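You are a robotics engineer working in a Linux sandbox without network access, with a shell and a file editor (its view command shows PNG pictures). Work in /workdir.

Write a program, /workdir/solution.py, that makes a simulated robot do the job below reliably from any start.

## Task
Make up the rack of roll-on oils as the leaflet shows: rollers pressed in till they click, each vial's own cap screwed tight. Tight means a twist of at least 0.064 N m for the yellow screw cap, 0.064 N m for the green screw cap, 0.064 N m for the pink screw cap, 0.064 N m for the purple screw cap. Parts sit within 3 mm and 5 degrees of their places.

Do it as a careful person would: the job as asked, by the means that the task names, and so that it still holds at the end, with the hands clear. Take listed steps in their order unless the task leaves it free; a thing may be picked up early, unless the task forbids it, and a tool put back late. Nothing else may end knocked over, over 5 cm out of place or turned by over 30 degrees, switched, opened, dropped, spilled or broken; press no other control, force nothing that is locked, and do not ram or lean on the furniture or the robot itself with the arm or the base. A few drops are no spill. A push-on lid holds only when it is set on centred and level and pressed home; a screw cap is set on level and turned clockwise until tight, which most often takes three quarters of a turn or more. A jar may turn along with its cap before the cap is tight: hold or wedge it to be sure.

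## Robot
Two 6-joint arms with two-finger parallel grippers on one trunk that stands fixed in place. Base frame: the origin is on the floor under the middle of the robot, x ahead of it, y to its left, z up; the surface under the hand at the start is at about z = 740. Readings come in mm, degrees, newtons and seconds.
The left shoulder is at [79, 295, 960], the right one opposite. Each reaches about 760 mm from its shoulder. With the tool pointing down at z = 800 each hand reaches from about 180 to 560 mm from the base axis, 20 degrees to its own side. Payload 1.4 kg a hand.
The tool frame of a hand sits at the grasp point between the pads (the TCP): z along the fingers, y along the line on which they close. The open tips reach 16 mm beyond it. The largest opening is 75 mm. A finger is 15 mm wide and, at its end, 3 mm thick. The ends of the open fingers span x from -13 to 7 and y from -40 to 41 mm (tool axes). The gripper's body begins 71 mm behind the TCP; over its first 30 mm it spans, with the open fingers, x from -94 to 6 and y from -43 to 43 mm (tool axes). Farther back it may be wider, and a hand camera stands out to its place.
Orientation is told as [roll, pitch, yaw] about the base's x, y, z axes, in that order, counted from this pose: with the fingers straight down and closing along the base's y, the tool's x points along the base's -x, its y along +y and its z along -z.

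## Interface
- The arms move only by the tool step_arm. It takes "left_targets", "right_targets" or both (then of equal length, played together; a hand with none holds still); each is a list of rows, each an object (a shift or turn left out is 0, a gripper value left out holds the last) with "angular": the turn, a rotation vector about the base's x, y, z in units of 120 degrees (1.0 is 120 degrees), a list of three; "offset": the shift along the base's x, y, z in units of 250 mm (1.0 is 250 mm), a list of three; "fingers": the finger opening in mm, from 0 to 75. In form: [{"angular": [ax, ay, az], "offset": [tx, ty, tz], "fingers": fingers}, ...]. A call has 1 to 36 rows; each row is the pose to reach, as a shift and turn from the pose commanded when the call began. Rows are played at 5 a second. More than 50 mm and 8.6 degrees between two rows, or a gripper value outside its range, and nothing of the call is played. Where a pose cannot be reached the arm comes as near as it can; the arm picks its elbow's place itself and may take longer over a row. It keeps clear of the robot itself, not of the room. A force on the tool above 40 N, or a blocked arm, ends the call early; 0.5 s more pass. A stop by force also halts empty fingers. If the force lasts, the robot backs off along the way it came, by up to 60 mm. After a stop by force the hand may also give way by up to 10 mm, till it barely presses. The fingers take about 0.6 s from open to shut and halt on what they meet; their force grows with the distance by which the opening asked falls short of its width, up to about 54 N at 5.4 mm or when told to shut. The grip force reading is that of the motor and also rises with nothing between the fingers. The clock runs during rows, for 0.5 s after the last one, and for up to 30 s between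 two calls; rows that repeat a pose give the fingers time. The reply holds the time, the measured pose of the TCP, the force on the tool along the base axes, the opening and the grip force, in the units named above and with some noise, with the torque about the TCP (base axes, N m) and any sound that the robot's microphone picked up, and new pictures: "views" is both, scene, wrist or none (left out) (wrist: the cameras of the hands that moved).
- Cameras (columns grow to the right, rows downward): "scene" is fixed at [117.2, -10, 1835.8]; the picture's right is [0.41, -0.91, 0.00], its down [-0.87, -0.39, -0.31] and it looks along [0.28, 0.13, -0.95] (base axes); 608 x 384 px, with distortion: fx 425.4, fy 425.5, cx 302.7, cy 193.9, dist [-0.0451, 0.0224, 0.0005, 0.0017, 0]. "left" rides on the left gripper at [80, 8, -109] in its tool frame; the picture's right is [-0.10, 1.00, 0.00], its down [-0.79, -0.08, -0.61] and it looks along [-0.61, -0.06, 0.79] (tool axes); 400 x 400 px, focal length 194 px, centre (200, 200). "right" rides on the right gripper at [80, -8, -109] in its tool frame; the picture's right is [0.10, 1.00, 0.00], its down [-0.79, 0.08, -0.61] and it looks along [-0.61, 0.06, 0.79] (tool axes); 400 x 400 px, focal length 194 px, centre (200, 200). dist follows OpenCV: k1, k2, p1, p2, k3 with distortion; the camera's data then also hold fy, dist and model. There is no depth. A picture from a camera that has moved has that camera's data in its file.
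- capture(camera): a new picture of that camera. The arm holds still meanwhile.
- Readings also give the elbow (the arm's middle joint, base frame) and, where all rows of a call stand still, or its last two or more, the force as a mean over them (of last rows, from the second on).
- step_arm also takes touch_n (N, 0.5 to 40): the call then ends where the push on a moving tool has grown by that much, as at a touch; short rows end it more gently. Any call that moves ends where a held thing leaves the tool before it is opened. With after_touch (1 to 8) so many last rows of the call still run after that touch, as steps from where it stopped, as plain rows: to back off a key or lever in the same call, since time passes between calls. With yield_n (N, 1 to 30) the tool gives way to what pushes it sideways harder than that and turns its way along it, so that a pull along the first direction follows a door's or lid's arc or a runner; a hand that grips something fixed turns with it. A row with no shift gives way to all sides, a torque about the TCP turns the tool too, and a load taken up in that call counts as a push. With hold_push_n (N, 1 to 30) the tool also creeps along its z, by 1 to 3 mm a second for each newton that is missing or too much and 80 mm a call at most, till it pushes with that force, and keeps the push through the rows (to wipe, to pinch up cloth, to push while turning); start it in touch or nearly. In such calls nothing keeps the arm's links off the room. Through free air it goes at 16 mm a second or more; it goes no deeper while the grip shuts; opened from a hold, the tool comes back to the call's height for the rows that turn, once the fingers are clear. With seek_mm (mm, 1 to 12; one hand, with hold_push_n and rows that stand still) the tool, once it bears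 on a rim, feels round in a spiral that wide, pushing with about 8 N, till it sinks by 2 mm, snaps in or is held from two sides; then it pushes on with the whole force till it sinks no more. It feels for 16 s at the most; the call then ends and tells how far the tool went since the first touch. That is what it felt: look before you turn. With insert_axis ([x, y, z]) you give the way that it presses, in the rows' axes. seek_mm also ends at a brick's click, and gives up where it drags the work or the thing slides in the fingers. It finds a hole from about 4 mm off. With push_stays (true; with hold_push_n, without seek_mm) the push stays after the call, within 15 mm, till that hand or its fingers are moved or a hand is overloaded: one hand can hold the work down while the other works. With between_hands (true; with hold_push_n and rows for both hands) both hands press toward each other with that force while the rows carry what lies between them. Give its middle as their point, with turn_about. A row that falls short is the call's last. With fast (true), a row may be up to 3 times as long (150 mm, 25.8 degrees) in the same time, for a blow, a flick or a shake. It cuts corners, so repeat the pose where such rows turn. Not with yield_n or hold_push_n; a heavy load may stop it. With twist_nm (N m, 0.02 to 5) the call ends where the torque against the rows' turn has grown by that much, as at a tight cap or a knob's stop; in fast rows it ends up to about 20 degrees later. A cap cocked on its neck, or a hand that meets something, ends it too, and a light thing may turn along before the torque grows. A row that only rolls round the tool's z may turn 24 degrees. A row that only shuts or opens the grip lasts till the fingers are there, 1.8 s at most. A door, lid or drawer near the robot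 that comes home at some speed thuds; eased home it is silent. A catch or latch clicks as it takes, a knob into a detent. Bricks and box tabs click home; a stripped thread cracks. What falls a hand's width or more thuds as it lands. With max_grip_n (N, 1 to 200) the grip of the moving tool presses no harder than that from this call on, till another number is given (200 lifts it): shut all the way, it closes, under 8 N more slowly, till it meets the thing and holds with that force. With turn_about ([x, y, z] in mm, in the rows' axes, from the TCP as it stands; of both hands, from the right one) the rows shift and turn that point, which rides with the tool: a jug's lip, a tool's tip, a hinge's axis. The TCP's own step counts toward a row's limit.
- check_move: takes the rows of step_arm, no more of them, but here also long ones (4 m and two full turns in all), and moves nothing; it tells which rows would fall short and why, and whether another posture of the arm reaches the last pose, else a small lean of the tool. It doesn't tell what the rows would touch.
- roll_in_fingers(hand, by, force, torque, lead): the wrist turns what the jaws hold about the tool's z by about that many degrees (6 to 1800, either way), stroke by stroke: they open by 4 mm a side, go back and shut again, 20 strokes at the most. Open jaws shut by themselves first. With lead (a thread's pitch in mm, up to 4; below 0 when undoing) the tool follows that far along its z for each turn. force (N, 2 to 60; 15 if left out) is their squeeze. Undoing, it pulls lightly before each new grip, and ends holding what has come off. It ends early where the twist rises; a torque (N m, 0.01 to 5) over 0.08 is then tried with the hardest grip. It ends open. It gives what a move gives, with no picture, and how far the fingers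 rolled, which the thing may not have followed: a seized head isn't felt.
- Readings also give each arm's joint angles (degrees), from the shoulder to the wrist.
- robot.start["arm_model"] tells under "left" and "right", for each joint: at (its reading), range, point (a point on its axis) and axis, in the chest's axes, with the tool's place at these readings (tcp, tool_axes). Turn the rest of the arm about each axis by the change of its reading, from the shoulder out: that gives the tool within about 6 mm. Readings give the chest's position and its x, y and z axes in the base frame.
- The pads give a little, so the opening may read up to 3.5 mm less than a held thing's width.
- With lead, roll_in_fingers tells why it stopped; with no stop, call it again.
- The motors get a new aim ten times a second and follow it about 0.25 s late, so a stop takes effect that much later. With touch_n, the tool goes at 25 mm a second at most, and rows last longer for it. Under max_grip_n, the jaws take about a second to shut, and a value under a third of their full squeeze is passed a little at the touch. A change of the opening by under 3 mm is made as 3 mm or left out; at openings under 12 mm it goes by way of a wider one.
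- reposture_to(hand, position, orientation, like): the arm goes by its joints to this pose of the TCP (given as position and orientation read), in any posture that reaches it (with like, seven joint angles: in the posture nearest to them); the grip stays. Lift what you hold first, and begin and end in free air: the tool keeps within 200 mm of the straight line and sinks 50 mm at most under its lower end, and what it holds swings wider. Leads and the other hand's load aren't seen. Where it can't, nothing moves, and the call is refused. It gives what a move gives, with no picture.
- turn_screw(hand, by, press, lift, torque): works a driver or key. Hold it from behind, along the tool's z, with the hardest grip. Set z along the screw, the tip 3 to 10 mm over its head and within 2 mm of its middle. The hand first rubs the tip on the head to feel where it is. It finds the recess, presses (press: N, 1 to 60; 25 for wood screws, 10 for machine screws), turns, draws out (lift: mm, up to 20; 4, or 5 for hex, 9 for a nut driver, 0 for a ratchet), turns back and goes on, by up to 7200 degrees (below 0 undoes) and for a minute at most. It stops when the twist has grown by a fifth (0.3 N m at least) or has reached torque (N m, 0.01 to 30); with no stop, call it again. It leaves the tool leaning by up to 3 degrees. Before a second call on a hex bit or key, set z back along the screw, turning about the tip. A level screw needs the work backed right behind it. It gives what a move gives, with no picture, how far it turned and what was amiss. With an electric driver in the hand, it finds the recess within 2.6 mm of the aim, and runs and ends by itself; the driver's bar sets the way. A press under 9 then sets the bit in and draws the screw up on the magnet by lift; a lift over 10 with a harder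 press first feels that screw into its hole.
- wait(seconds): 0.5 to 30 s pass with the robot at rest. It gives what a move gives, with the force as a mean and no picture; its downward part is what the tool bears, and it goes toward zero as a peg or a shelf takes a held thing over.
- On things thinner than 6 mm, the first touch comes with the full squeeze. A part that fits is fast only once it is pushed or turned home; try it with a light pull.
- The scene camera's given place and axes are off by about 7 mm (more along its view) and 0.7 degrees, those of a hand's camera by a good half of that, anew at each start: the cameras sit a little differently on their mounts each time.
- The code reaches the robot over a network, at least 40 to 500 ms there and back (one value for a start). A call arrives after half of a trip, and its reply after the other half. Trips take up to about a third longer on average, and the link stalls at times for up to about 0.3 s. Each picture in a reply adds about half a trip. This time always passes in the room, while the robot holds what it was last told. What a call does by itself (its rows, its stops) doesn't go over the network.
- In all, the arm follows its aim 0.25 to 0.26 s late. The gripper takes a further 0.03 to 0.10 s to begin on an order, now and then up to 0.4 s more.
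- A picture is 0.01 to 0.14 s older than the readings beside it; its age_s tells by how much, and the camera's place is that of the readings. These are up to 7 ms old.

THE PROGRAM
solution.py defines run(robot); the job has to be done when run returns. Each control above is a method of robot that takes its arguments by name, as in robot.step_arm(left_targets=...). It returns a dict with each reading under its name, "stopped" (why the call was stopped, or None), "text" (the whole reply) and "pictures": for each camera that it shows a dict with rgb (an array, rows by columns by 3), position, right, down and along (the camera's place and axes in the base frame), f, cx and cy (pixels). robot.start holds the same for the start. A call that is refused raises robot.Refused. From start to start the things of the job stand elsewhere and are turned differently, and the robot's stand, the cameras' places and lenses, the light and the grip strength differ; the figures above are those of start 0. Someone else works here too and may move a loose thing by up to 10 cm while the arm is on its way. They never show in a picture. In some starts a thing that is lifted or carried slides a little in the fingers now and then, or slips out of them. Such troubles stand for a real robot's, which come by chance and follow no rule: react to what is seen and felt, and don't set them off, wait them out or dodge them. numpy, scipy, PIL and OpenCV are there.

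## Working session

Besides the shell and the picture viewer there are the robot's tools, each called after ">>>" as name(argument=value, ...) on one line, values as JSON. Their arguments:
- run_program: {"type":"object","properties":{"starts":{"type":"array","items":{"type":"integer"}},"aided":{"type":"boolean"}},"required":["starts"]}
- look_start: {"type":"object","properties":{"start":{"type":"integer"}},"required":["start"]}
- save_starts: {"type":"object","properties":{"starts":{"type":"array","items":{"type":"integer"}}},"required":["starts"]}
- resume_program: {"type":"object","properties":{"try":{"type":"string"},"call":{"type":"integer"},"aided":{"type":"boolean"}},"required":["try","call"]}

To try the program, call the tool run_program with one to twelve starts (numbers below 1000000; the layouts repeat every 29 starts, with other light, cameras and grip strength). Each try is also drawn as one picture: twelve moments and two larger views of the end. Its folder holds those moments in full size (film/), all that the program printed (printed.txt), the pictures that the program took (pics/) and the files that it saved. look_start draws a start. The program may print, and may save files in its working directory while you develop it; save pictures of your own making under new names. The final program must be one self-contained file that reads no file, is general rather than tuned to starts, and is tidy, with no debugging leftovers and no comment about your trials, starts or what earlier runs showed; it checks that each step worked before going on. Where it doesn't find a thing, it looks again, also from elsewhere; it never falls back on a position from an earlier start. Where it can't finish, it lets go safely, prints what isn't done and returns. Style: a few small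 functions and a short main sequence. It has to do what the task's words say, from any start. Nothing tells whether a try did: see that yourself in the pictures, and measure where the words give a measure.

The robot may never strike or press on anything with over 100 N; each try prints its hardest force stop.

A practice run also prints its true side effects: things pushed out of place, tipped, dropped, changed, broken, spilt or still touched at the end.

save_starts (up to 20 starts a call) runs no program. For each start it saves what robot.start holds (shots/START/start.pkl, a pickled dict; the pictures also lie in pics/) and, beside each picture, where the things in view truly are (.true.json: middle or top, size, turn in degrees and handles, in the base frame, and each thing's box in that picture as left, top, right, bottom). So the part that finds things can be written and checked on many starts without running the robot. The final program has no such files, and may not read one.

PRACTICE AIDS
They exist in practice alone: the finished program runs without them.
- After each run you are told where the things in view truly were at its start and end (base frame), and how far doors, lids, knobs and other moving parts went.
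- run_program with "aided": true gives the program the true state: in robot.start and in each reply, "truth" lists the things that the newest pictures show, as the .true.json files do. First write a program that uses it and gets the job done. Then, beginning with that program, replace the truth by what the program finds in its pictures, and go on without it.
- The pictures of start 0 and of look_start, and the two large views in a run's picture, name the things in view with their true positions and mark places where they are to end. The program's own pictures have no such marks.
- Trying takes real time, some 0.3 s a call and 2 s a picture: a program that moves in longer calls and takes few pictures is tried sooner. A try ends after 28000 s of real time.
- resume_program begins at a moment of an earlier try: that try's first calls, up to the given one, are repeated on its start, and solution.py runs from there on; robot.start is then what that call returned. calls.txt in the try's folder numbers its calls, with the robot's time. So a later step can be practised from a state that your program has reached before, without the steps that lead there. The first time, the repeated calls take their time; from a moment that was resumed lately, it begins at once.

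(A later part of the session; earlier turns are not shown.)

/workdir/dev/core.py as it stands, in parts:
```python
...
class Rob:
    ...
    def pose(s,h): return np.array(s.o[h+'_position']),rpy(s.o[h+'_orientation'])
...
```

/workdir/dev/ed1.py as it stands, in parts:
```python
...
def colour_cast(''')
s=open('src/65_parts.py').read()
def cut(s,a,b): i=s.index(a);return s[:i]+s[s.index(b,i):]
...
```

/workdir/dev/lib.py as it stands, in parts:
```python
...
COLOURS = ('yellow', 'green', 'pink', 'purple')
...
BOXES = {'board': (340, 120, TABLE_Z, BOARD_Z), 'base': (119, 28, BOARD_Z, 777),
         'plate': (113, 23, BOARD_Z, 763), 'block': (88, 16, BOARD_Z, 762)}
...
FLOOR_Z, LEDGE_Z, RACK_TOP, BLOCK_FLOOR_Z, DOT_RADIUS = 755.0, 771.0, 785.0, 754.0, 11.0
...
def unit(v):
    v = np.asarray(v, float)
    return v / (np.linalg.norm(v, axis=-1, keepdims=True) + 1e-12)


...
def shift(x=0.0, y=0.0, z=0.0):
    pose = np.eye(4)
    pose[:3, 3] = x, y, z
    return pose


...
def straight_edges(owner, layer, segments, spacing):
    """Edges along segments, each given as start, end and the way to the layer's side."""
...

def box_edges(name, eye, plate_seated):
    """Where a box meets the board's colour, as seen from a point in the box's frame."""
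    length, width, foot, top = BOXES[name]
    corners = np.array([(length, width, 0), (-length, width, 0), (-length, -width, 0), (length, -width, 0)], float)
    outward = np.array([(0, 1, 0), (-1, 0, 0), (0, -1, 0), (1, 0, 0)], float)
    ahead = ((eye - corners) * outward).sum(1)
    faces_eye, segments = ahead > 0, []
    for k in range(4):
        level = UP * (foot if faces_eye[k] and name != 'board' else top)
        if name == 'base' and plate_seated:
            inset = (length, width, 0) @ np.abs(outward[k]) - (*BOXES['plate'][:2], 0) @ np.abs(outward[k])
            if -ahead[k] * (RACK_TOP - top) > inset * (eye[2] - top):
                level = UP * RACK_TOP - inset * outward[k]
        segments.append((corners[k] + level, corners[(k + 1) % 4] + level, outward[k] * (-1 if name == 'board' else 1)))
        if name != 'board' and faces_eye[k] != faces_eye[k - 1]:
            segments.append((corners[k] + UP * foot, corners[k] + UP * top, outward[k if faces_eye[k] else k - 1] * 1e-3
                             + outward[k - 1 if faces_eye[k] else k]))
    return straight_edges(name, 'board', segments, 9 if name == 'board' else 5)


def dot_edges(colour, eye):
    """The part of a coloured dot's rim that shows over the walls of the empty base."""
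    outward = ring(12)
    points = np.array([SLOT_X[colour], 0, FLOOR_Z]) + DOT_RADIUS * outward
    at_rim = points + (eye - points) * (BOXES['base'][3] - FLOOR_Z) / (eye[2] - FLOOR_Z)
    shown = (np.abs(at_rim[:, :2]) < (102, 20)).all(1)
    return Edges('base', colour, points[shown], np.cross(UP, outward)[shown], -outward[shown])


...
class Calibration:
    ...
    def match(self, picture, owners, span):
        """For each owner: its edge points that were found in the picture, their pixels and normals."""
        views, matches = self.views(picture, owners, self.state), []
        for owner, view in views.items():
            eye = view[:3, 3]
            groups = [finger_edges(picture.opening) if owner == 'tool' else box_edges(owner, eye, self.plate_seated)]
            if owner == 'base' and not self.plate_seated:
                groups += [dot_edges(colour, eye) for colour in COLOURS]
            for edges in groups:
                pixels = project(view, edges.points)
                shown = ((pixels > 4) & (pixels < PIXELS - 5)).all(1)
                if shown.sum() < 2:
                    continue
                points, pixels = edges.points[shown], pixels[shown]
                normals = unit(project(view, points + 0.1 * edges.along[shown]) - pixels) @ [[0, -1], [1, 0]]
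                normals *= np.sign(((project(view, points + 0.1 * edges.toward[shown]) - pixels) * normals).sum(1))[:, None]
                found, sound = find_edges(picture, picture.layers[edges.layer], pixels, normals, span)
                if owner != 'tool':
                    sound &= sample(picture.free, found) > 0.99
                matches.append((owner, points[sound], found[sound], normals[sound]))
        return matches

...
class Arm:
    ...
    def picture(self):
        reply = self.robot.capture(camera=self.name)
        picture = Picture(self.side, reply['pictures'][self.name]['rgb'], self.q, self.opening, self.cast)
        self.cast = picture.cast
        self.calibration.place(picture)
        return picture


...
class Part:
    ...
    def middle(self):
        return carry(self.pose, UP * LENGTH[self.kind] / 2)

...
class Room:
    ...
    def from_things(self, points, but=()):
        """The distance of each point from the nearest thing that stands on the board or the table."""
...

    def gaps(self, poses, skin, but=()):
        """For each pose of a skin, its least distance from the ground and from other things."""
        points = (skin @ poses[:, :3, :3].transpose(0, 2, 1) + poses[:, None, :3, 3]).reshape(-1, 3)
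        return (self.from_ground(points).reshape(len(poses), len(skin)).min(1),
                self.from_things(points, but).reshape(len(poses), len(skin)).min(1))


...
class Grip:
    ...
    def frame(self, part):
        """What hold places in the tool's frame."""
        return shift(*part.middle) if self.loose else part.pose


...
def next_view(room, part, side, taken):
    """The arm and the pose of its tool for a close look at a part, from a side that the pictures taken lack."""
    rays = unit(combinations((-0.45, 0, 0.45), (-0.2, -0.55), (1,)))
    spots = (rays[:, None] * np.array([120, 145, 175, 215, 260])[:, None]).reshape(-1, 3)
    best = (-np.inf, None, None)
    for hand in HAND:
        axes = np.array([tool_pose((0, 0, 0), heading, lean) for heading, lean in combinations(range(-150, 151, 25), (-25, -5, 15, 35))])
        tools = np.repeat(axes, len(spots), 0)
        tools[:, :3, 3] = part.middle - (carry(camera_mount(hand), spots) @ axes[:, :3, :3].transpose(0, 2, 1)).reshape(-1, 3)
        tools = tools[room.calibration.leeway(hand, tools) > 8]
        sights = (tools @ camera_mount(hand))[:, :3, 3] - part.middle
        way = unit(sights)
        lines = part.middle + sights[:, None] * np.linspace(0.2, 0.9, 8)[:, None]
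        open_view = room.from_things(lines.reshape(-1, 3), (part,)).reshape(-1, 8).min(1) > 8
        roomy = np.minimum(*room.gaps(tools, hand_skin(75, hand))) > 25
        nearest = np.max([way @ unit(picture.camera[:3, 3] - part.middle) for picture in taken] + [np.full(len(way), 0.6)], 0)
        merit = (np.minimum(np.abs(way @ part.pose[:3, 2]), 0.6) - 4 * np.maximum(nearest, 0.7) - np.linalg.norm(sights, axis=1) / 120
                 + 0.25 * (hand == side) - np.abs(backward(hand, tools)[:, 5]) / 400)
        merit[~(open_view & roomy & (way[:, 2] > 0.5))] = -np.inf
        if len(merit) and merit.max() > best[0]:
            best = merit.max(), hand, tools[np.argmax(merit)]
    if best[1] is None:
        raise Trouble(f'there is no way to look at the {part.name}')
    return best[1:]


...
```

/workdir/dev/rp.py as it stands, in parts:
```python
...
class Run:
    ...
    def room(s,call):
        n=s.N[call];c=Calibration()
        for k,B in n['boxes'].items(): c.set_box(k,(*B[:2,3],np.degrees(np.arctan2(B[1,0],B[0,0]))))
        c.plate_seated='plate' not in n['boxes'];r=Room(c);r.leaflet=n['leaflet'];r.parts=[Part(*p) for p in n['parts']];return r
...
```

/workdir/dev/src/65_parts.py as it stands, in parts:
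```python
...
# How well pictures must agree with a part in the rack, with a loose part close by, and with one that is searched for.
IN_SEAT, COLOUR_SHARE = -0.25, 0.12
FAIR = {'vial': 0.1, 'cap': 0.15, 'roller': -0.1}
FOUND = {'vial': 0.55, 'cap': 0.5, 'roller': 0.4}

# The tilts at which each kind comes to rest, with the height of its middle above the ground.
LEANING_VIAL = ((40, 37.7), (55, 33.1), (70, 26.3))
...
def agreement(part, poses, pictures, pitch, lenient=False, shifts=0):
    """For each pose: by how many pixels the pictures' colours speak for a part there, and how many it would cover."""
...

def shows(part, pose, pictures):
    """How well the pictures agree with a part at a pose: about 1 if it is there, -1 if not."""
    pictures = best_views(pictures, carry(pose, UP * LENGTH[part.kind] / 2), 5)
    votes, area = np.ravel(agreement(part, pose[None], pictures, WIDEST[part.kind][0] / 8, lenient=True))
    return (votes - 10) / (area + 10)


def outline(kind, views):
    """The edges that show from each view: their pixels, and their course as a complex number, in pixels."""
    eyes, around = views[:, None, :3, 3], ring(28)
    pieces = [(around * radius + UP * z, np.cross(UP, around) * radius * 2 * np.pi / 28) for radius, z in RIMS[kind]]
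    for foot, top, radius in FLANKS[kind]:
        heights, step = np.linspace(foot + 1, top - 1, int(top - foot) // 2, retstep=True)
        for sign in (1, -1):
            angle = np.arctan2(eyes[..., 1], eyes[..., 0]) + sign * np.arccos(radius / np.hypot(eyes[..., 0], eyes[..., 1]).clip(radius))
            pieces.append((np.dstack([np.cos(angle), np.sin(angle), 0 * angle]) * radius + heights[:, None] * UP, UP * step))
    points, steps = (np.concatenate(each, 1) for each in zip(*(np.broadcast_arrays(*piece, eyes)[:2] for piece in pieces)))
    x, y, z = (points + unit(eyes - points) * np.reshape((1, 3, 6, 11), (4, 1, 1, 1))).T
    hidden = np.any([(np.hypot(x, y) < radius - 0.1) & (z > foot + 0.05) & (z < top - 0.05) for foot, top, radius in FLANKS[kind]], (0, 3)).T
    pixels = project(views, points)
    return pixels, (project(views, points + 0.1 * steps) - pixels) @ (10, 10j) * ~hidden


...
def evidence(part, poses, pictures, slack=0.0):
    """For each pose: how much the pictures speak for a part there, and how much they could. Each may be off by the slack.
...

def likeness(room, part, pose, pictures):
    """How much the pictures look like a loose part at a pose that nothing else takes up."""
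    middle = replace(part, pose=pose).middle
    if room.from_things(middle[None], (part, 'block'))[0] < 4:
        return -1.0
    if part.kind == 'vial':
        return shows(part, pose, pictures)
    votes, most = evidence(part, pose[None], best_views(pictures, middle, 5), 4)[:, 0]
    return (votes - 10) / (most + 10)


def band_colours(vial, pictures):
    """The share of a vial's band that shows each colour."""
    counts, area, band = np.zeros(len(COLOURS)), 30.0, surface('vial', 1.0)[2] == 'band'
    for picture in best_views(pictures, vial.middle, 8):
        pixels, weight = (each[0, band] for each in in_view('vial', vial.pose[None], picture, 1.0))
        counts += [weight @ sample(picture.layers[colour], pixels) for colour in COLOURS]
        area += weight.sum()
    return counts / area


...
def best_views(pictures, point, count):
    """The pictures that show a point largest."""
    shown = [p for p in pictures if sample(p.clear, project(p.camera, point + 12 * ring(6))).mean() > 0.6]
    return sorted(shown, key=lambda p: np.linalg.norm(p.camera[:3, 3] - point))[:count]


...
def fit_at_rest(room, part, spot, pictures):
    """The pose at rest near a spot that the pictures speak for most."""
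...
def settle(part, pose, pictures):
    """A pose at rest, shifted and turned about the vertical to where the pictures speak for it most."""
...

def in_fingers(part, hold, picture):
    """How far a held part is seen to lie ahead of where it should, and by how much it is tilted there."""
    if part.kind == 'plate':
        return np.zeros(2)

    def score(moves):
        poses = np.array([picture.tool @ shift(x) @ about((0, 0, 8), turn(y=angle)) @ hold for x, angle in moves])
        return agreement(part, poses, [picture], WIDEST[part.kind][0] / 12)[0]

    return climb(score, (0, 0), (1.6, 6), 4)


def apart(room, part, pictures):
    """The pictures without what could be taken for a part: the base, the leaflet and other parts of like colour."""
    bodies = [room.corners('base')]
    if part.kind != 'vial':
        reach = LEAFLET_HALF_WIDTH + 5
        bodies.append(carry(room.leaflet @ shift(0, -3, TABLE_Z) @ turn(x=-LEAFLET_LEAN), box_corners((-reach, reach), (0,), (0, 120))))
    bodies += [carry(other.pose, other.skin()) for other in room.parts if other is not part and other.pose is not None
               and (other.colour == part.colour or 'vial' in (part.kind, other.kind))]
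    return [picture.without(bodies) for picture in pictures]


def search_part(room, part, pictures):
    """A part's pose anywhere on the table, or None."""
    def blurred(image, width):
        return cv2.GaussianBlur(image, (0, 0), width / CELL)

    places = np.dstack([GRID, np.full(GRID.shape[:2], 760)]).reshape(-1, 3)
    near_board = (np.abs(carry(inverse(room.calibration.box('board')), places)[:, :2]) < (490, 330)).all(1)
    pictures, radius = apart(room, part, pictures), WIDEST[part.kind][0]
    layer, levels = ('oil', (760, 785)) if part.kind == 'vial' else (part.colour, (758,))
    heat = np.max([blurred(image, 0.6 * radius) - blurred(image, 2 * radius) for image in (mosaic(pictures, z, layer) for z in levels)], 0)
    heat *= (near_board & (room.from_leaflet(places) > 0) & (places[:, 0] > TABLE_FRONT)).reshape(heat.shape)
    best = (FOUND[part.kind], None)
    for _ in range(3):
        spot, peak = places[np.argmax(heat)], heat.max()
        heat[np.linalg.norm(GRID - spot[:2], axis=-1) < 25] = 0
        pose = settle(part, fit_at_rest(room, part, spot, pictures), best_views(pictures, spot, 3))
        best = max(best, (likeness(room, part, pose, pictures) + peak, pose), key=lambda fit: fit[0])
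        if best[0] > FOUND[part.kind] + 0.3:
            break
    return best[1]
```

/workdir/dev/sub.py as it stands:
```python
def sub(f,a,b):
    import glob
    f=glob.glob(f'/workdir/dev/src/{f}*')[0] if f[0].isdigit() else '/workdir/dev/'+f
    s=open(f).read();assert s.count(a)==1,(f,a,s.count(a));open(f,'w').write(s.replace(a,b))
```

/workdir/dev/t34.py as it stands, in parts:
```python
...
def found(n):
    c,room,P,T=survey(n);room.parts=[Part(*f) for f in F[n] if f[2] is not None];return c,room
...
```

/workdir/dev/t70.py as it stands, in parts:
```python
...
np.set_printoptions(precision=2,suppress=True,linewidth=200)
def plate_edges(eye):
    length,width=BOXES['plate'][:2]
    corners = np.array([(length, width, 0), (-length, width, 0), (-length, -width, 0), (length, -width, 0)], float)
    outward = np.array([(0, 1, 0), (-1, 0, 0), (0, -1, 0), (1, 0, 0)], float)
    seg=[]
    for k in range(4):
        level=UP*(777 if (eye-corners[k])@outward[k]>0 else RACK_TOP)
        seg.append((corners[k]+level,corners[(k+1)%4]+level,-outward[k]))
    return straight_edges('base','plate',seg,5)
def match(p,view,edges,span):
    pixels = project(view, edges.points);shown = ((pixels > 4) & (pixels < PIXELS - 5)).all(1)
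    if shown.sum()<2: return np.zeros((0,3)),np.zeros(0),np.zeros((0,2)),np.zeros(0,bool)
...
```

View /workdir/view/a.png

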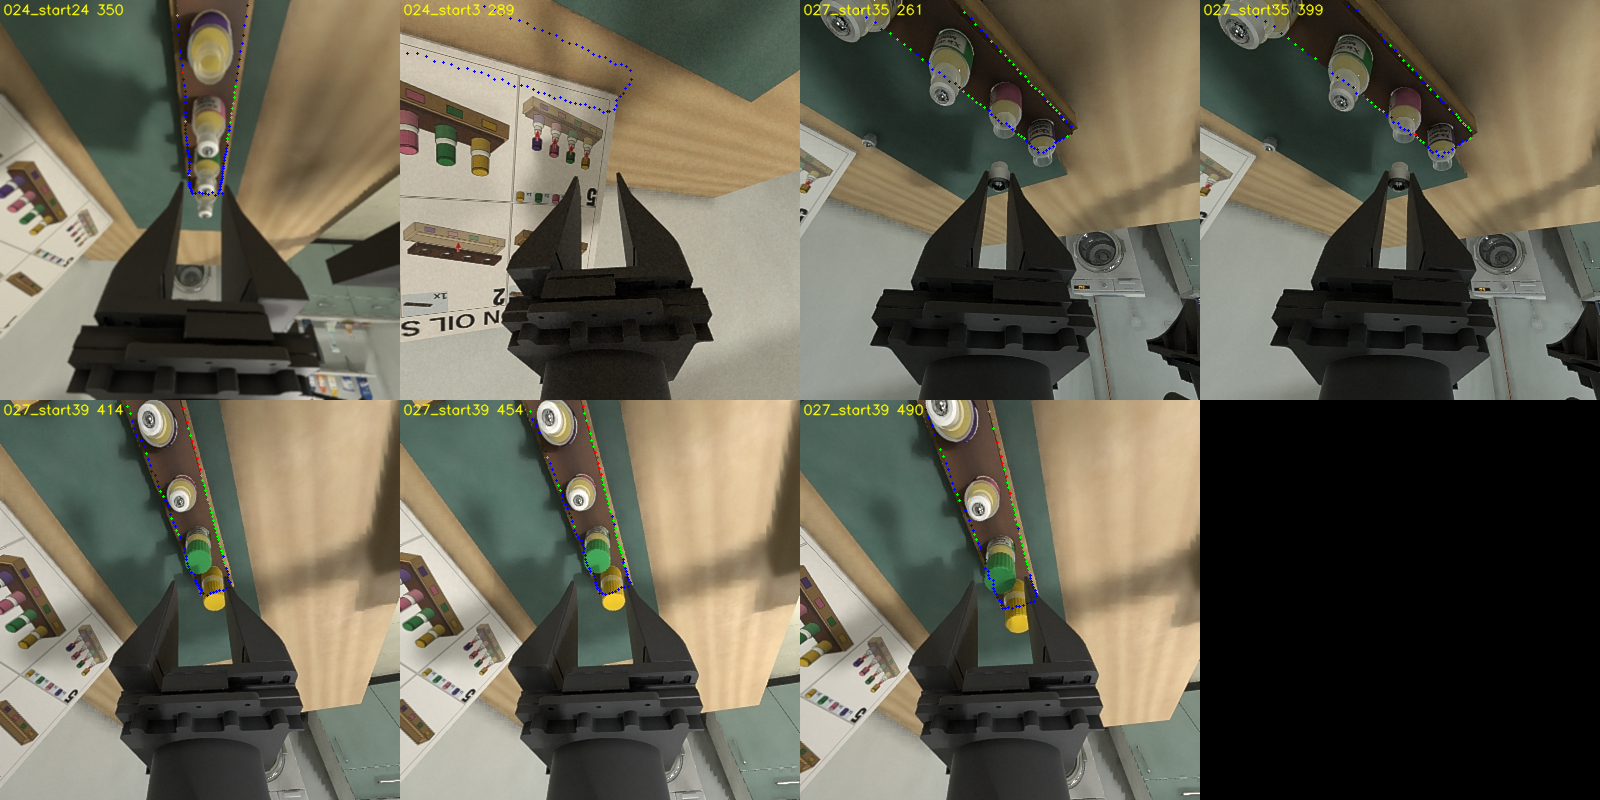

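```bash
cd /workdir/dev; cp -r src src_027; cat > e1.py <<'E'
from sub import sub
sub('40_','''def box_edges(name, eye, plate_seated):
    """Where a box meets the board's colour, as seen from a point in the box's frame."""
    length, width, foot, top = BOXES[name]
    corners = np.array([(length, width, 0), (-length, width, 0), (-length, -width, 0), (length, -width, 0)], float)
    outward = np.array([(0, 1, 0), (-1, 0, 0), (0, -1, 0), (1, 0, 0)], float)
''','''def box_edges(name, eye, plate_seated):
    """Where a box meets the board's colour, as seen from a point in the box's frame."""
    length, width, foot, top = BOXES[name]
    corners = np.array([(length, width, 0), (-length, width, 0), (-length, -width, 0), (length, -width, 0)], float)
    outward = np.array([(0, 1, 0), (-1, 0, 0), (0, -1, 0), (1, 0, 0)], float)
''')
sub('40_','''def dot_edges(colour, eye):''','''def plate_edges(eye):
    """The long edges of the plate in the base: its top where it faces away from the eye, else the gap at the base's rim."""
    length, width = BOXES['plate'][:2]
    segments = []
    for sign in (1, -1):
        y, z = (width + 0.6, BOXES['base'][3]) if sign * eye[1] > width else (width - 0.6, RACK_TOP)
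        segments.append((np.array([-length, sign * y, z]), np.array([length, sign * y, z]), (0, -sign, 0)))
    return straight_edges('base', 'plate', segments, 7)


def dot_edges(colour, eye):''')
sub('40_','''            if owner == 'base' and not self.plate_seated:
                groups += [dot_edges(colour, eye) for colour in COLOURS]''','''            if owner == 'base':
                groups += [plate_edges(eye)] if self.plate_seated else [dot_edges(colour, eye) for colour in COLOURS]''')

sub('60_','''    def gaps(self, poses, skin, but=()):''','''    def in_sight(self, part, eyes):
        """For each eye, whether nothing stands between it and a part."""
        lines = part.middle + unit(eyes - part.middle)[:, None] * np.arange(20, 121, 10)[:, None]
        return self.from_things(lines.reshape(-1, 3), (part,)).reshape(len(eyes), 11).min(1) > 5

    def gaps(self, poses, skin, but=()):''')

sub('65_','''IN_SEAT, COLOUR_SHARE = -0.25, 0.12
''','''IN_SEAT = {'vial': -0.3, 'cap': -0.2, 'roller': 0.1}
''')
sub('65_','''FOUND = {'vial': 0.55, 'cap': 0.5, 'roller': 0.4}
''','''FOUND = {'vial': 0.55, 'cap': 0.5, 'roller': 0.4}
COLOUR_SHARE = 0.12
''')
s=open('src/65_parts.py').read()
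a=s.index('def shows(');b=s.index('def outline(');s=s[:a]+s[b:]
a=s.index('def likeness(');b=s.index('def band_colours(')
s=s[:a]+'''def likeness(part, pictures, slack=4):
    """How much the pictures look like a part at its pose: up to about 1 if it is there, down to -1 if not."""
    poses, pictures = part.pose[None], best_views(pictures, part.middle, 5)
    votes, most = np.ravel(agreement(part, poses, pictures, 1.8, lenient=True) if part.kind == 'vial' else evidence(part, poses, pictures, slack))
    return (votes - 10) / (most + 10)


'''+s[b:]
a=s.index('def in_fingers(');b=s.index('def apart(')
s=s[:a]+'''def has_slid(part, hold, picture):
    """Whether a held part shows farther out along the fingers than where it was taken."""
    slides = np.arange(-6, 22, 0.75)
    votes, most = evidence(part, picture.tool @ np.array([shift(z=slide) for slide in slides]) @ hold, [picture])
    return votes[slides > 5].max() > votes[slides < 4].max() + 0.2 * (most.mean() + 10)


'''+s[b:]
s=s.replace('''        pose = settle(part, fit_at_rest(room, part, spot, pictures), best_views(pictures, spot, 3))
        best = max(best, (likeness(room, part, pose, pictures) + peak, pose), key=lambda fit: fit[0])
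''','''        found = replace(part, pose=settle(part, fit_at_rest(room, part, spot, pictures), best_views(pictures, spot, 3)))
        if room.from_things(found.middle[None], (part, 'block'))[0] > 4:
            best = max(best, (likeness(found, pictures) + peak, found.pose), key=lambda fit: fit[0])
''')
open('src/65_parts.py','w').write(s)

sub('68_','''        lines = part.middle + sights[:, None] * np.linspace(0.2, 0.9, 8)[:, None]
        open_view = room.from_things(lines.reshape(-1, 3), (part,)).reshape(-1, 8).min(1) > 8
''','')
sub('68_','merit[~(open_view & roomy','merit[~(room.in_sight(part, part.middle + sights) & roomy')
E
python3 e1.py; cat sub.py; grep -n "in_sight" src/*; cat sv.py | head -40
```

```text
def sub(f,a,b):
    import glob
    f=glob.glob(f'/workdir/dev/src/{f}*')[0] if f[0].isdigit() else '/workdir/dev/'+f
    s=open(f).read();assert s.count(a)==1,(f,a,s.count(a));open(f,'w').write(s.replace(a,b))
src/60_room.py:120:    def in_sight(self, part, eyes):
src/68_plan.py:151:        merit[~(room.in_sight(part, part.middle + sights) & roomy & (way[:, 2] > 0.5))] = -np.inf
from rp import *
# offline replay of the logged surveys: survey_at(run, call) gives a bench as it was, the tour's pictures and the truth
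def surveys(run):
    return [int(l.split()[0]) for l in open(f'/workdir/runs/{run}/trace.txt') if 'SURVEY' in l]
def survey_at(run,call):
    R=Run(run);cps=sorted((int(os.path.basename(f).split('_')[1]),f) for f in glob.glob(R.dir+'/cp_*.pkl'))
    calls=[]
    for k in sorted(R.N,reverse=True):
        if k<=call:
            if 'boxes' in R.N[k]: break
            if R.N[k]['opening']>70: calls.append(k)
    calls=calls[::-1];first=not any('boxes' in R.N[k] for k in R.N if k<call)
    b=bench_of([f for c,f in cps if c>=call][0] if first else [f for c,f in cps if c<calls[0]][-1])
    if first:
        n=R.N[min(k for k in R.N if 'boxes' in R.N[k])];b.calibration.plate_seated=False
        for k,B in n['boxes'].items(): b.calibration.set_box(k,(*B[:2,3],np.degrees(np.arctan2(B[1,0],B[0,0]))))
    else:
        n=R.N[max(k for k in R.N if k<call and 'boxes' in R.N[k])]
        for q,(kind,colour,pose,seat) in zip(b.room.parts,n['parts']): q.pose,q.seat,q.colour=pose,seat,colour
    P=[R.pic(k) for k in calls[:14]];T={};b.W=next(n['W'] for n in R.N.values() if n.get('W') is not None)
    for p in P:
        b.calibration.place(p)
        for t in R.truth(p.call): T[t['name']+str(t['centre'])]=dict(t,mid=carry(b.W,t['centre']))
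    return b,P,list(T.values())
KEY={'roller':'roller insert','vial':'vial','cap':'cap'}
def tilt_of(pose): return round(np.degrees(np.arccos(np.clip(pose[2,2],-1,1))))
def near(T,kind,at): return min([t for t in T if KEY[kind] in t['name']],key=lambda t:np.linalg.norm(t['mid']-at))
ALL=[(r,c) for r in sorted(os.path.basename(d) for d in glob.glob('/workdir/runs/024_*')) for c in surveys(r)]
```

```bash
cd /workdir/dev; wc -l src/*.py; cat src/10_*.py src/65_*.py
```

```text
   88 src/10_basics.py
   79 src/20_arm_model.py
  133 src/30_picture.py
  340 src/40_calibration.py
  132 src/50_arm.py
  131 src/60_room.py
  262 src/65_parts.py
  185 src/68_plan.py
  319 src/70_job.py
  159 src/80_steps.py
 1828 total
"""Makes up the rack of roll-on oils. Units: mm, degrees, newtons. Poses are 4 x 4 matrices in the base frame."""
from contextlib import suppress
from copy import copy
from dataclasses import dataclass, replace
from functools import cache
from itertools import permutations

import cv2
import numpy as np

LEFT, RIGHT = 1, -1
HAND = {LEFT: 'left', RIGHT: 'right'}
COLOURS = ('yellow', 'green', 'pink', 'purple')
TABLE_Z, BOARD_Z = 740.0, 749.0
UP = np.array([0.0, 0.0, 1.0])

# Half length, half width, foot and top of the boxes. Their frames lie at z = 0, with x along the box.
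BOXES = {'board': (340, 120, TABLE_Z, BOARD_Z), 'base': (119, 28, BOARD_Z, 777),
         'plate': (113, 23, BOARD_Z, 763), 'block': (88, 16, BOARD_Z, 762)}
SLOT_X = dict(zip(COLOURS, (-84.0, -28.0, 28.0, 84.0)))
FLOOR_Z, LEDGE_Z, RACK_TOP, BLOCK_FLOOR_Z, DOT_RADIUS = 755.0, 771.0, 785.0, 754.0, 11.0


class Trouble(Exception):
    """A step did not work out."""


# ---------------------------------------------------------------- geometry

def unit(v):
    v = np.asarray(v, float)
    return v / (np.linalg.norm(v, axis=-1, keepdims=True) + 1e-12)


def turn(x=0.0, y=0.0, z=0.0):
    """The pose that turns by a rotation vector."""
    pose = np.eye(4)
    pose[:3, :3] = cv2.Rodrigues(np.radians([x, y, z], dtype=float))[0]
    return pose


def shift(x=0.0, y=0.0, z=0.0):
    pose = np.eye(4)
    pose[:3, 3] = x, y, z
    return pose


def inverse(pose):
    return np.linalg.inv(pose)


def carry(pose, points):
    return np.asarray(points, float) @ pose[:3, :3].T + pose[:3, 3]


def turn_between(start, end):
    """The rotation vector that takes one pose's axes to the other's."""
    return np.degrees(cv2.Rodrigues(end[:3, :3] @ start[:3, :3].T)[0].ravel())


def blend(start, end, share):
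    pose = turn(*share * turn_between(start, end)) @ start
    pose[:3, 3] = start[:3, 3] + share * (end[:3, 3] - start[:3, 3])
    return pose


def about(point, pose):
    """A turn about a point instead of the origin."""
    return shift(*point) @ pose @ shift(*-np.asarray(point, float))


def ring(count):
    angle = np.linspace(0, 2 * np.pi, count, endpoint=False)
    return np.c_[np.cos(angle), np.sin(angle), np.zeros(count)]


def ramp(value, zero, one):
    return np.clip((value - zero) / (one - zero), 0, 1)


FINGERS_DOWN = turn(y=180)


def tool_pose(position, heading, lean=0.0):
    """The tool at a position, its fingers leaning from straight down toward the heading."""
    return shift(*position) @ turn(z=heading) @ turn(y=-lean) @ FINGERS_DOWN


# ---------------------------------------------------------------- finding the round parts

# Each kind's surface as turned stretches: their look, then radius and height at the start and at the end.
SURFACES = {'vial': (('oil', 0, 2, 12.5, 2), ('oil', 12.5, 2, 12.5, 30.5), ('band', 14.6, 30.5, 14.6, 52.5), ('oil', 12.5, 51, 0, 51)),
            'cap': (('dim', 0, 0, 10.5, 0), ('plain', 10.5, 0, 12.9, 0), ('plain', 12.9, 0, 12.9, 29), ('plain', 12.9, 29, 0, 29)),
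            'roller': (('plain', 0, 0, 6.4, 0), ('plain', 6.6, 0, 6.6, 8), ('plain', 6.6, 8, 8.4, 8), ('plain', 8.4, 8, 8.4, 16.5),
                       ('plain', 8.4, 16.5, 5, 18.5), ('dim', 4.6, 18.5, 3.3, 20.7), ('dim', 3.3, 20.7, 0, 22))}
WIDEST = {'vial': (14.6, 30.5, 52.5), 'cap': (12.9, 0, 29), 'roller': (8.4, 8, 16.5)}

# What shows as edges on the opaque kinds: circles, by radius and height, and the flanks of cylinders.
RIMS = {'cap': ((10.2, 0), (12.8, 0), (12.8, 29)), 'roller': ((5.8, 0), (6.4, 8), (8.5, 8), (8.5, 17.2), (5, 18))}
FLANKS = {'cap': ((0, 29, 12.8),), 'roller': ((0.5, 8, 6.4), (8, 17.2, 8.5))}

# How well pictures must agree with a part in the rack, with a loose part close by, and with one that is searched for.
IN_SEAT = {'vial': -0.3, 'cap': -0.2, 'roller': 0.1}
FAIR = {'vial': 0.1, 'cap': 0.15, 'roller': -0.1}
FOUND = {'vial': 0.55, 'cap': 0.5, 'roller': 0.4}
COLOUR_SHARE = 0.12

# The tilts at which each kind comes to rest, with the height of its middle above the ground.
LEANING_VIAL = ((40, 37.7), (55, 33.1), (70, 26.3))
RESTS = {'vial': ((0, 37), (90, 14.5)), 'cap': ((0, 14.5), (90, 13), (180, 14.5)),
         'roller': ((0, 11), (90, 8.4), (135, 9.2), (180, 11))}


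@cache
def surface(kind, pitch):
    """Points on a kind's surface, their outward normals with the length of their area, and their looks."""
    points, normals, looks = [], [], []
    for look, *ends in SURFACES[kind]:
        start, end = np.reshape(ends, (2, 2))
        count = int(np.linalg.norm(end - start) / pitch) + 1
        outward, up = (end - start)[::-1] * (1, -1) / count
        for k in range(count):
            radius, z = start + (end - start) * (k + 0.5) / count
            around = carry(turn(z=137.5 * k), ring(int(2 * np.pi * radius / pitch) + 4))
            points.append(around * radius + UP * z)
            normals.append((around * outward + UP * up) * 2 * np.pi * radius / len(around))
            looks += [look] * len(around)
    return np.concatenate(points).astype(np.float32), np.concatenate(normals).astype(np.float32), np.array(looks)


def in_view(kind, poses, picture, pitch):
    """For each pose and each point of a kind's surface: its pixel, and how many pixels it stands for."""
    points, normals, _ = surface(kind, pitch)
    radius, foot, top = WIDEST[kind]
    views = (inverse(poses) @ picture.camera).astype(np.float32)
    rays = views[:, None, :3, 3] - points
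    seen = -rays @ views[:, :3, :3]
    depth = np.maximum(seen[..., 2], 20)
    pixels = seen[..., :2] * (FOCAL / depth[..., None]) + CENTRE
    share = (np.clip(points[:, 2], foot, top) - points[:, 2]) / (rays[..., 2] + 1e-6)
    hidden = (share > 0) & (np.hypot(*(points[:, :2] + share[..., None] * rays[..., :2]).T).T < radius)
    return pixels, np.maximum((rays * normals).sum(2), 0) * FOCAL ** 2 / depth ** 3 * ~hidden * sample(picture.free, pixels)


def agreement(part, poses, pictures, pitch, lenient=False, shifts=0):
    """For each pose: by how many pixels the pictures' colours speak for a part there, and how many it would cover."""
    looks = surface(part.kind, pitch)[2]
    votes, area = np.zeros((2, len(poses)))
    for picture in pictures:
        pixels, weight = in_view(part.kind, poses, picture, pitch)
        pixels = pixels + shifts
        own = picture.layers[part.colour]
        layers = {**picture.layers, 'plain': own, 'dim': np.maximum(own, 0.8 * picture.layers['dark'])}
        shown = np.zeros_like(weight)
        for look in set(looks):
            shown[:, looks == look] = sample(layers[look], pixels[:, looks == look])
        if lenient and part.kind == 'vial':
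            shown = np.maximum(shown, 0.75 * sample(np.maximum(layers['pale'], layers['glare']), pixels))
        area += weight.sum(1)
        votes += (weight * (2 * shown - 1)).sum(1)
    return votes, area


def outline(kind, views):
    """The edges that show from each view: their pixels, and their course as a complex number, in pixels."""
    eyes, around = views[:, None, :3, 3], ring(28)
    pieces = [(around * radius + UP * z, np.cross(UP, around) * radius * 2 * np.pi / 28) for radius, z in RIMS[kind]]
    for foot, top, radius in FLANKS[kind]:
        heights, step = np.linspace(foot + 1, top - 1, int(top - foot) // 2, retstep=True)
        for sign in (1, -1):
            angle = np.arctan2(eyes[..., 1], eyes[..., 0]) + sign * np.arccos(radius / np.hypot(eyes[..., 0], eyes[..., 1]).clip(radius))
            pieces.append((np.dstack([np.cos(angle), np.sin(angle), 0 * angle]) * radius + heights[:, None] * UP, UP * step))
    points, steps = (np.concatenate(each, 1) for each in zip(*(np.broadcast_arrays(*piece, eyes)[:2] for piece in pieces)))
    x, y, z = (points + unit(eyes - points) * np.reshape((1, 3, 6, 11), (4, 1, 1, 1))).T
    hidden = np.any([(np.hypot(x, y) < radius - 0.1) & (z > foot + 0.05) & (z < top - 0.05) for foot, top, radius in FLANKS[kind]], (0, 3)).T
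    pixels = project(views, points)
    return pixels, (project(views, points + 0.1 * steps) - pixels) @ (10, 10j) * ~hidden


def cap_end(views, picture, shifts):
    """For each view of a cap: above 0 if the end that faces it looks as it should. Only the closed end is evenly lit."""
    height = views[:, 2, 3] - LENGTH['cap'] / 2
    disc = np.concatenate([ring(12) * radius for radius in (3, 6, 8.5)]) + UP * LENGTH['cap'] * (height > 0)[:, None, None]
    pixels = project(views, disc) + shifts
    facing = (np.abs(height) - LENGTH['cap'] / 2) / np.linalg.norm(views[:, :3, 3], axis=1)
    uneven = np.clip((sample(picture.light, pixels).std(1) - 0.09) / 0.025, -2, 1)
    return -np.sign(height) * uneven * ramp(facing, 0.15, 0.45) * sample(picture.clear, pixels).min(1)


def evidence(part, poses, pictures, slack=0.0):
    """For each pose: how much the pictures speak for a part there, and how much they could. Each may be off by the slack.

    The glass of a vial counts by its colours alone, the other kinds mostly by their edges."""
    if part.kind == 'vial':
        return np.array(agreement(part, poses, pictures, 1.2))
    total = np.zeros((2, len(poses)))
    for picture in pictures:
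        views = inverse(poses) @ picture.camera
        pixels, courses = outline(part.kind, views)
        scale = FOCAL / np.linalg.norm(views[0, :3, 3])
        shifts = 0.8 * combinations(*[np.arange(-int(slack * scale / 0.8), int(slack * scale / 0.8) + 1)] * 2)
        lengths = np.abs(courses) * sample(picture.clear, pixels)
        doubled = -np.exp(2j * np.angle(courses)) * lengths
        votes = np.einsum('pskc,cpk->ps', sample(picture.edges, pixels[:, None] + shifts[:, None]), [doubled.real, doubled.imag])
        best = shifts[votes.argmax(1), None]
        total += votes.max(1) - 0.55 * lengths.sum(1), lengths.sum(1)
        total += COLOUR_SHARE * np.array(agreement(part, poses, [picture], WIDEST[part.kind][0] / 5, shifts=best))
        if part.kind == 'cap' and slack:
            total[0] += 20 * scale * cap_end(views, picture, best)
    return total


def likeness(part, pictures, slack=4):
    """How much the pictures look like a part at its pose: up to about 1 if it is there, down to -1 if not."""
    poses, pictures = part.pose[None], best_views(pictures, part.middle, 5)
    votes, most = np.ravel(agreement(part, poses, pictures, 1.8, lenient=True) if part.kind == 'vial' else evidence(part, poses, pictures, slack))
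    return (votes - 10) / (most + 10)


def band_colours(vial, pictures):
    """The share of a vial's band that shows each colour."""
    counts, area, band = np.zeros(len(COLOURS)), 30.0, surface('vial', 1.0)[2] == 'band'
    for picture in best_views(pictures, vial.middle, 8):
        pixels, weight = (each[0, band] for each in in_view('vial', vial.pose[None], picture, 1.0))
        counts += [weight @ sample(picture.layers[colour], pixels) for colour in COLOURS]
        area += weight.sum()
    return counts / area


def resting(room, kind, rest, places):
    """The poses of a part at rest, with its middle and heading at places."""
    (tilt, height), poses = rest, np.zeros((len(places), 4, 4))
    cos, sin = np.cos(np.radians(places[:, 2])), np.sin(np.radians(places[:, 2]))
    poses[:, 0, 0], poses[:, 0, 1], poses[:, 1, 0], poses[:, 1, 1], poses[:, 2, 2], poses[:, 3, 3] = cos, -sin, sin, cos, 1, 1
    poses[:, :2, 3], poses[:, 2, 3] = places[:, :2], room.ground(places, WIDEST[kind][0]) + height
    return poses @ turn(y=tilt) @ shift(z=-LENGTH[kind] / 2)


def combinations(*values):
    return np.stack(np.meshgrid(*values, indexing='ij'), -1).reshape(-1, len(values)).astype(float)


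def climb(score, start, steps, rounds):
    """Seeks the highest score near start, with ever shorter steps."""
    best, moves = np.array(start, float), combinations(*[(0, -step, step) if step else (0,) for step in steps])
    for _ in range(4 * rounds):
        k = np.argmax(score(best + moves))
        best += moves[k]
        if k == 0:
            moves, rounds = moves / 2, rounds - 1
        if rounds == 0:
            break
    return best


def best_views(pictures, point, count):
    """The pictures that show a point largest."""
    shown = [p for p in pictures if sample(p.clear, project(p.camera, point + 12 * ring(6))).mean() > 0.6]
    return sorted(shown, key=lambda p: np.linalg.norm(p.camera[:3, 3] - point))[:count]


def fit_colours(room, part, rest, spot, pictures):
    """The middle and heading, near a spot, at which the colours speak most for a part at one of its rests."""
    turns = rest[0] % 180 > 0

    def score(places):
        return agreement(part, resting(room, part.kind, rest, places), pictures, WIDEST[part.kind][0] / 3.2)[0]

    places = combinations((-8, 0, 8), (-8, 0, 8), range(0, 360 if turns else 1, 20)) + (*spot[:2], 0)
    places[:, :2] -= 4.5 * turns * np.c_[np.cos(np.radians(places[:, 2])), np.sin(np.radians(places[:, 2]))]
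    return climb(score, places[np.argmax(score(places))], (4, 4, 10 * turns), 2 if turns else 4)


def fit_vial(room, vial, spot, pictures):
    pitch, found = WIDEST['vial'][0] / 8, []
    for rest in RESTS['vial'] + (LEANING_VIAL if room.from_leaflet(np.r_[spot[:2], 790][None])[0] < 85 else ()):
        def score(places):
            return agreement(vial, resting(room, 'vial', rest, places), pictures, pitch)[0]

        rough, turns = fit_colours(room, vial, rest, spot, pictures), rest[0] > 0
        found += [resting(room, 'vial', rest, climb(score, rough + (0, 0, flip), (1.6, 1.6, 8 * turns), 4)[None])[0]
                  for flip in (0, 180)[:1 + turns]]
    votes, area = agreement(vial, np.array(found), pictures, pitch)
    return found[np.argmax(votes / (area + 1) ** 0.7)]


def fit_at_rest(room, part, spot, pictures):
    """The pose at rest near a spot that the pictures speak for most."""
    pictures = best_views(pictures, spot, 6)
    if part.kind == 'vial':
        return fit_vial(room, part, spot, pictures)
    x, y, _ = fit_colours(room, part, RESTS[part.kind][0], spot, pictures)
    poses = np.concatenate([resting(room, part.kind, rest, combinations(x, y, range(0, 360 if rest[0] % 180 else 1, 12)))
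                            for rest in RESTS[part.kind]])
    return poses[np.argmax(evidence(part, poses, pictures, 5.5)[0])]


def settle(part, pose, pictures):
    """A pose at rest, shifted and turned about the vertical to where the pictures speak for it most."""
    middle = carry(pose, UP * LENGTH[part.kind] / 2)

    def poses(moves):
        return np.array([shift(x, y) @ about(middle, turn(z=angle)) @ pose for x, y, angle in moves])

    def score(moves):
        return evidence(part, poses(moves), pictures)[0]

    near = combinations(*[(0,) if part.kind == 'vial' else np.arange(-6.4, 6.5, 0.8)] * 2, (0,))
    return poses([climb(score, near[np.argmax(score(near))], (0.8, 0.8, 4 * (abs(pose[2, 2]) < 0.99)), 3)])[0]


def has_slid(part, hold, picture):
    """Whether a held part shows farther out along the fingers than where it was taken."""
    slides = np.arange(-6, 22, 0.75)
    votes, most = evidence(part, picture.tool @ np.array([shift(z=slide) for slide in slides]) @ hold, [picture])
    return votes[slides > 5].max() > votes[slides < 4].max() + 0.2 * (most.mean() + 10)


def apart(room, part, pictures):
    """The pictures without what could be taken for a part: the base, the leaflet and other parts of like colour."""
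    bodies = [room.corners('base')]
    if part.kind != 'vial':
        reach = LEAFLET_HALF_WIDTH + 5
        bodies.append(carry(room.leaflet @ shift(0, -3, TABLE_Z) @ turn(x=-LEAFLET_LEAN), box_corners((-reach, reach), (0,), (0, 120))))
    bodies += [carry(other.pose, other.skin()) for other in room.parts if other is not part and other.pose is not None
               and (other.colour == part.colour or 'vial' in (part.kind, other.kind))]
    return [picture.without(bodies) for picture in pictures]


def search_part(room, part, pictures):
    """A part's pose anywhere on the table, or None."""
    def blurred(image, width):
        return cv2.GaussianBlur(image, (0, 0), width / CELL)

    places = np.dstack([GRID, np.full(GRID.shape[:2], 760)]).reshape(-1, 3)
    near_board = (np.abs(carry(inverse(room.calibration.box('board')), places)[:, :2]) < (490, 330)).all(1)
    pictures, radius = apart(room, part, pictures), WIDEST[part.kind][0]
    layer, levels = ('oil', (760, 785)) if part.kind == 'vial' else (part.colour, (758,))
    heat = np.max([blurred(image, 0.6 * radius) - blurred(image, 2 * radius) for image in (mosaic(pictures, z, layer) for z in levels)], 0)
    heat *= (near_board & (room.from_leaflet(places) > 0) & (places[:, 0] > TABLE_FRONT)).reshape(heat.shape)
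    best = (FOUND[part.kind], None)
    for _ in range(3):
        spot, peak = places[np.argmax(heat)], heat.max()
        heat[np.linalg.norm(GRID - spot[:2], axis=-1) < 25] = 0
        found = replace(part, pose=settle(part, fit_at_rest(room, part, spot, pictures), best_views(pictures, spot, 3)))
        if room.from_things(found.middle[None], (part, 'block'))[0] > 4:
            best = max(best, (likeness(found, pictures) + peak, found.pose), key=lambda fit: fit[0])
        if best[0] > FOUND[part.kind] + 0.3:
            break
    return best[1]
```

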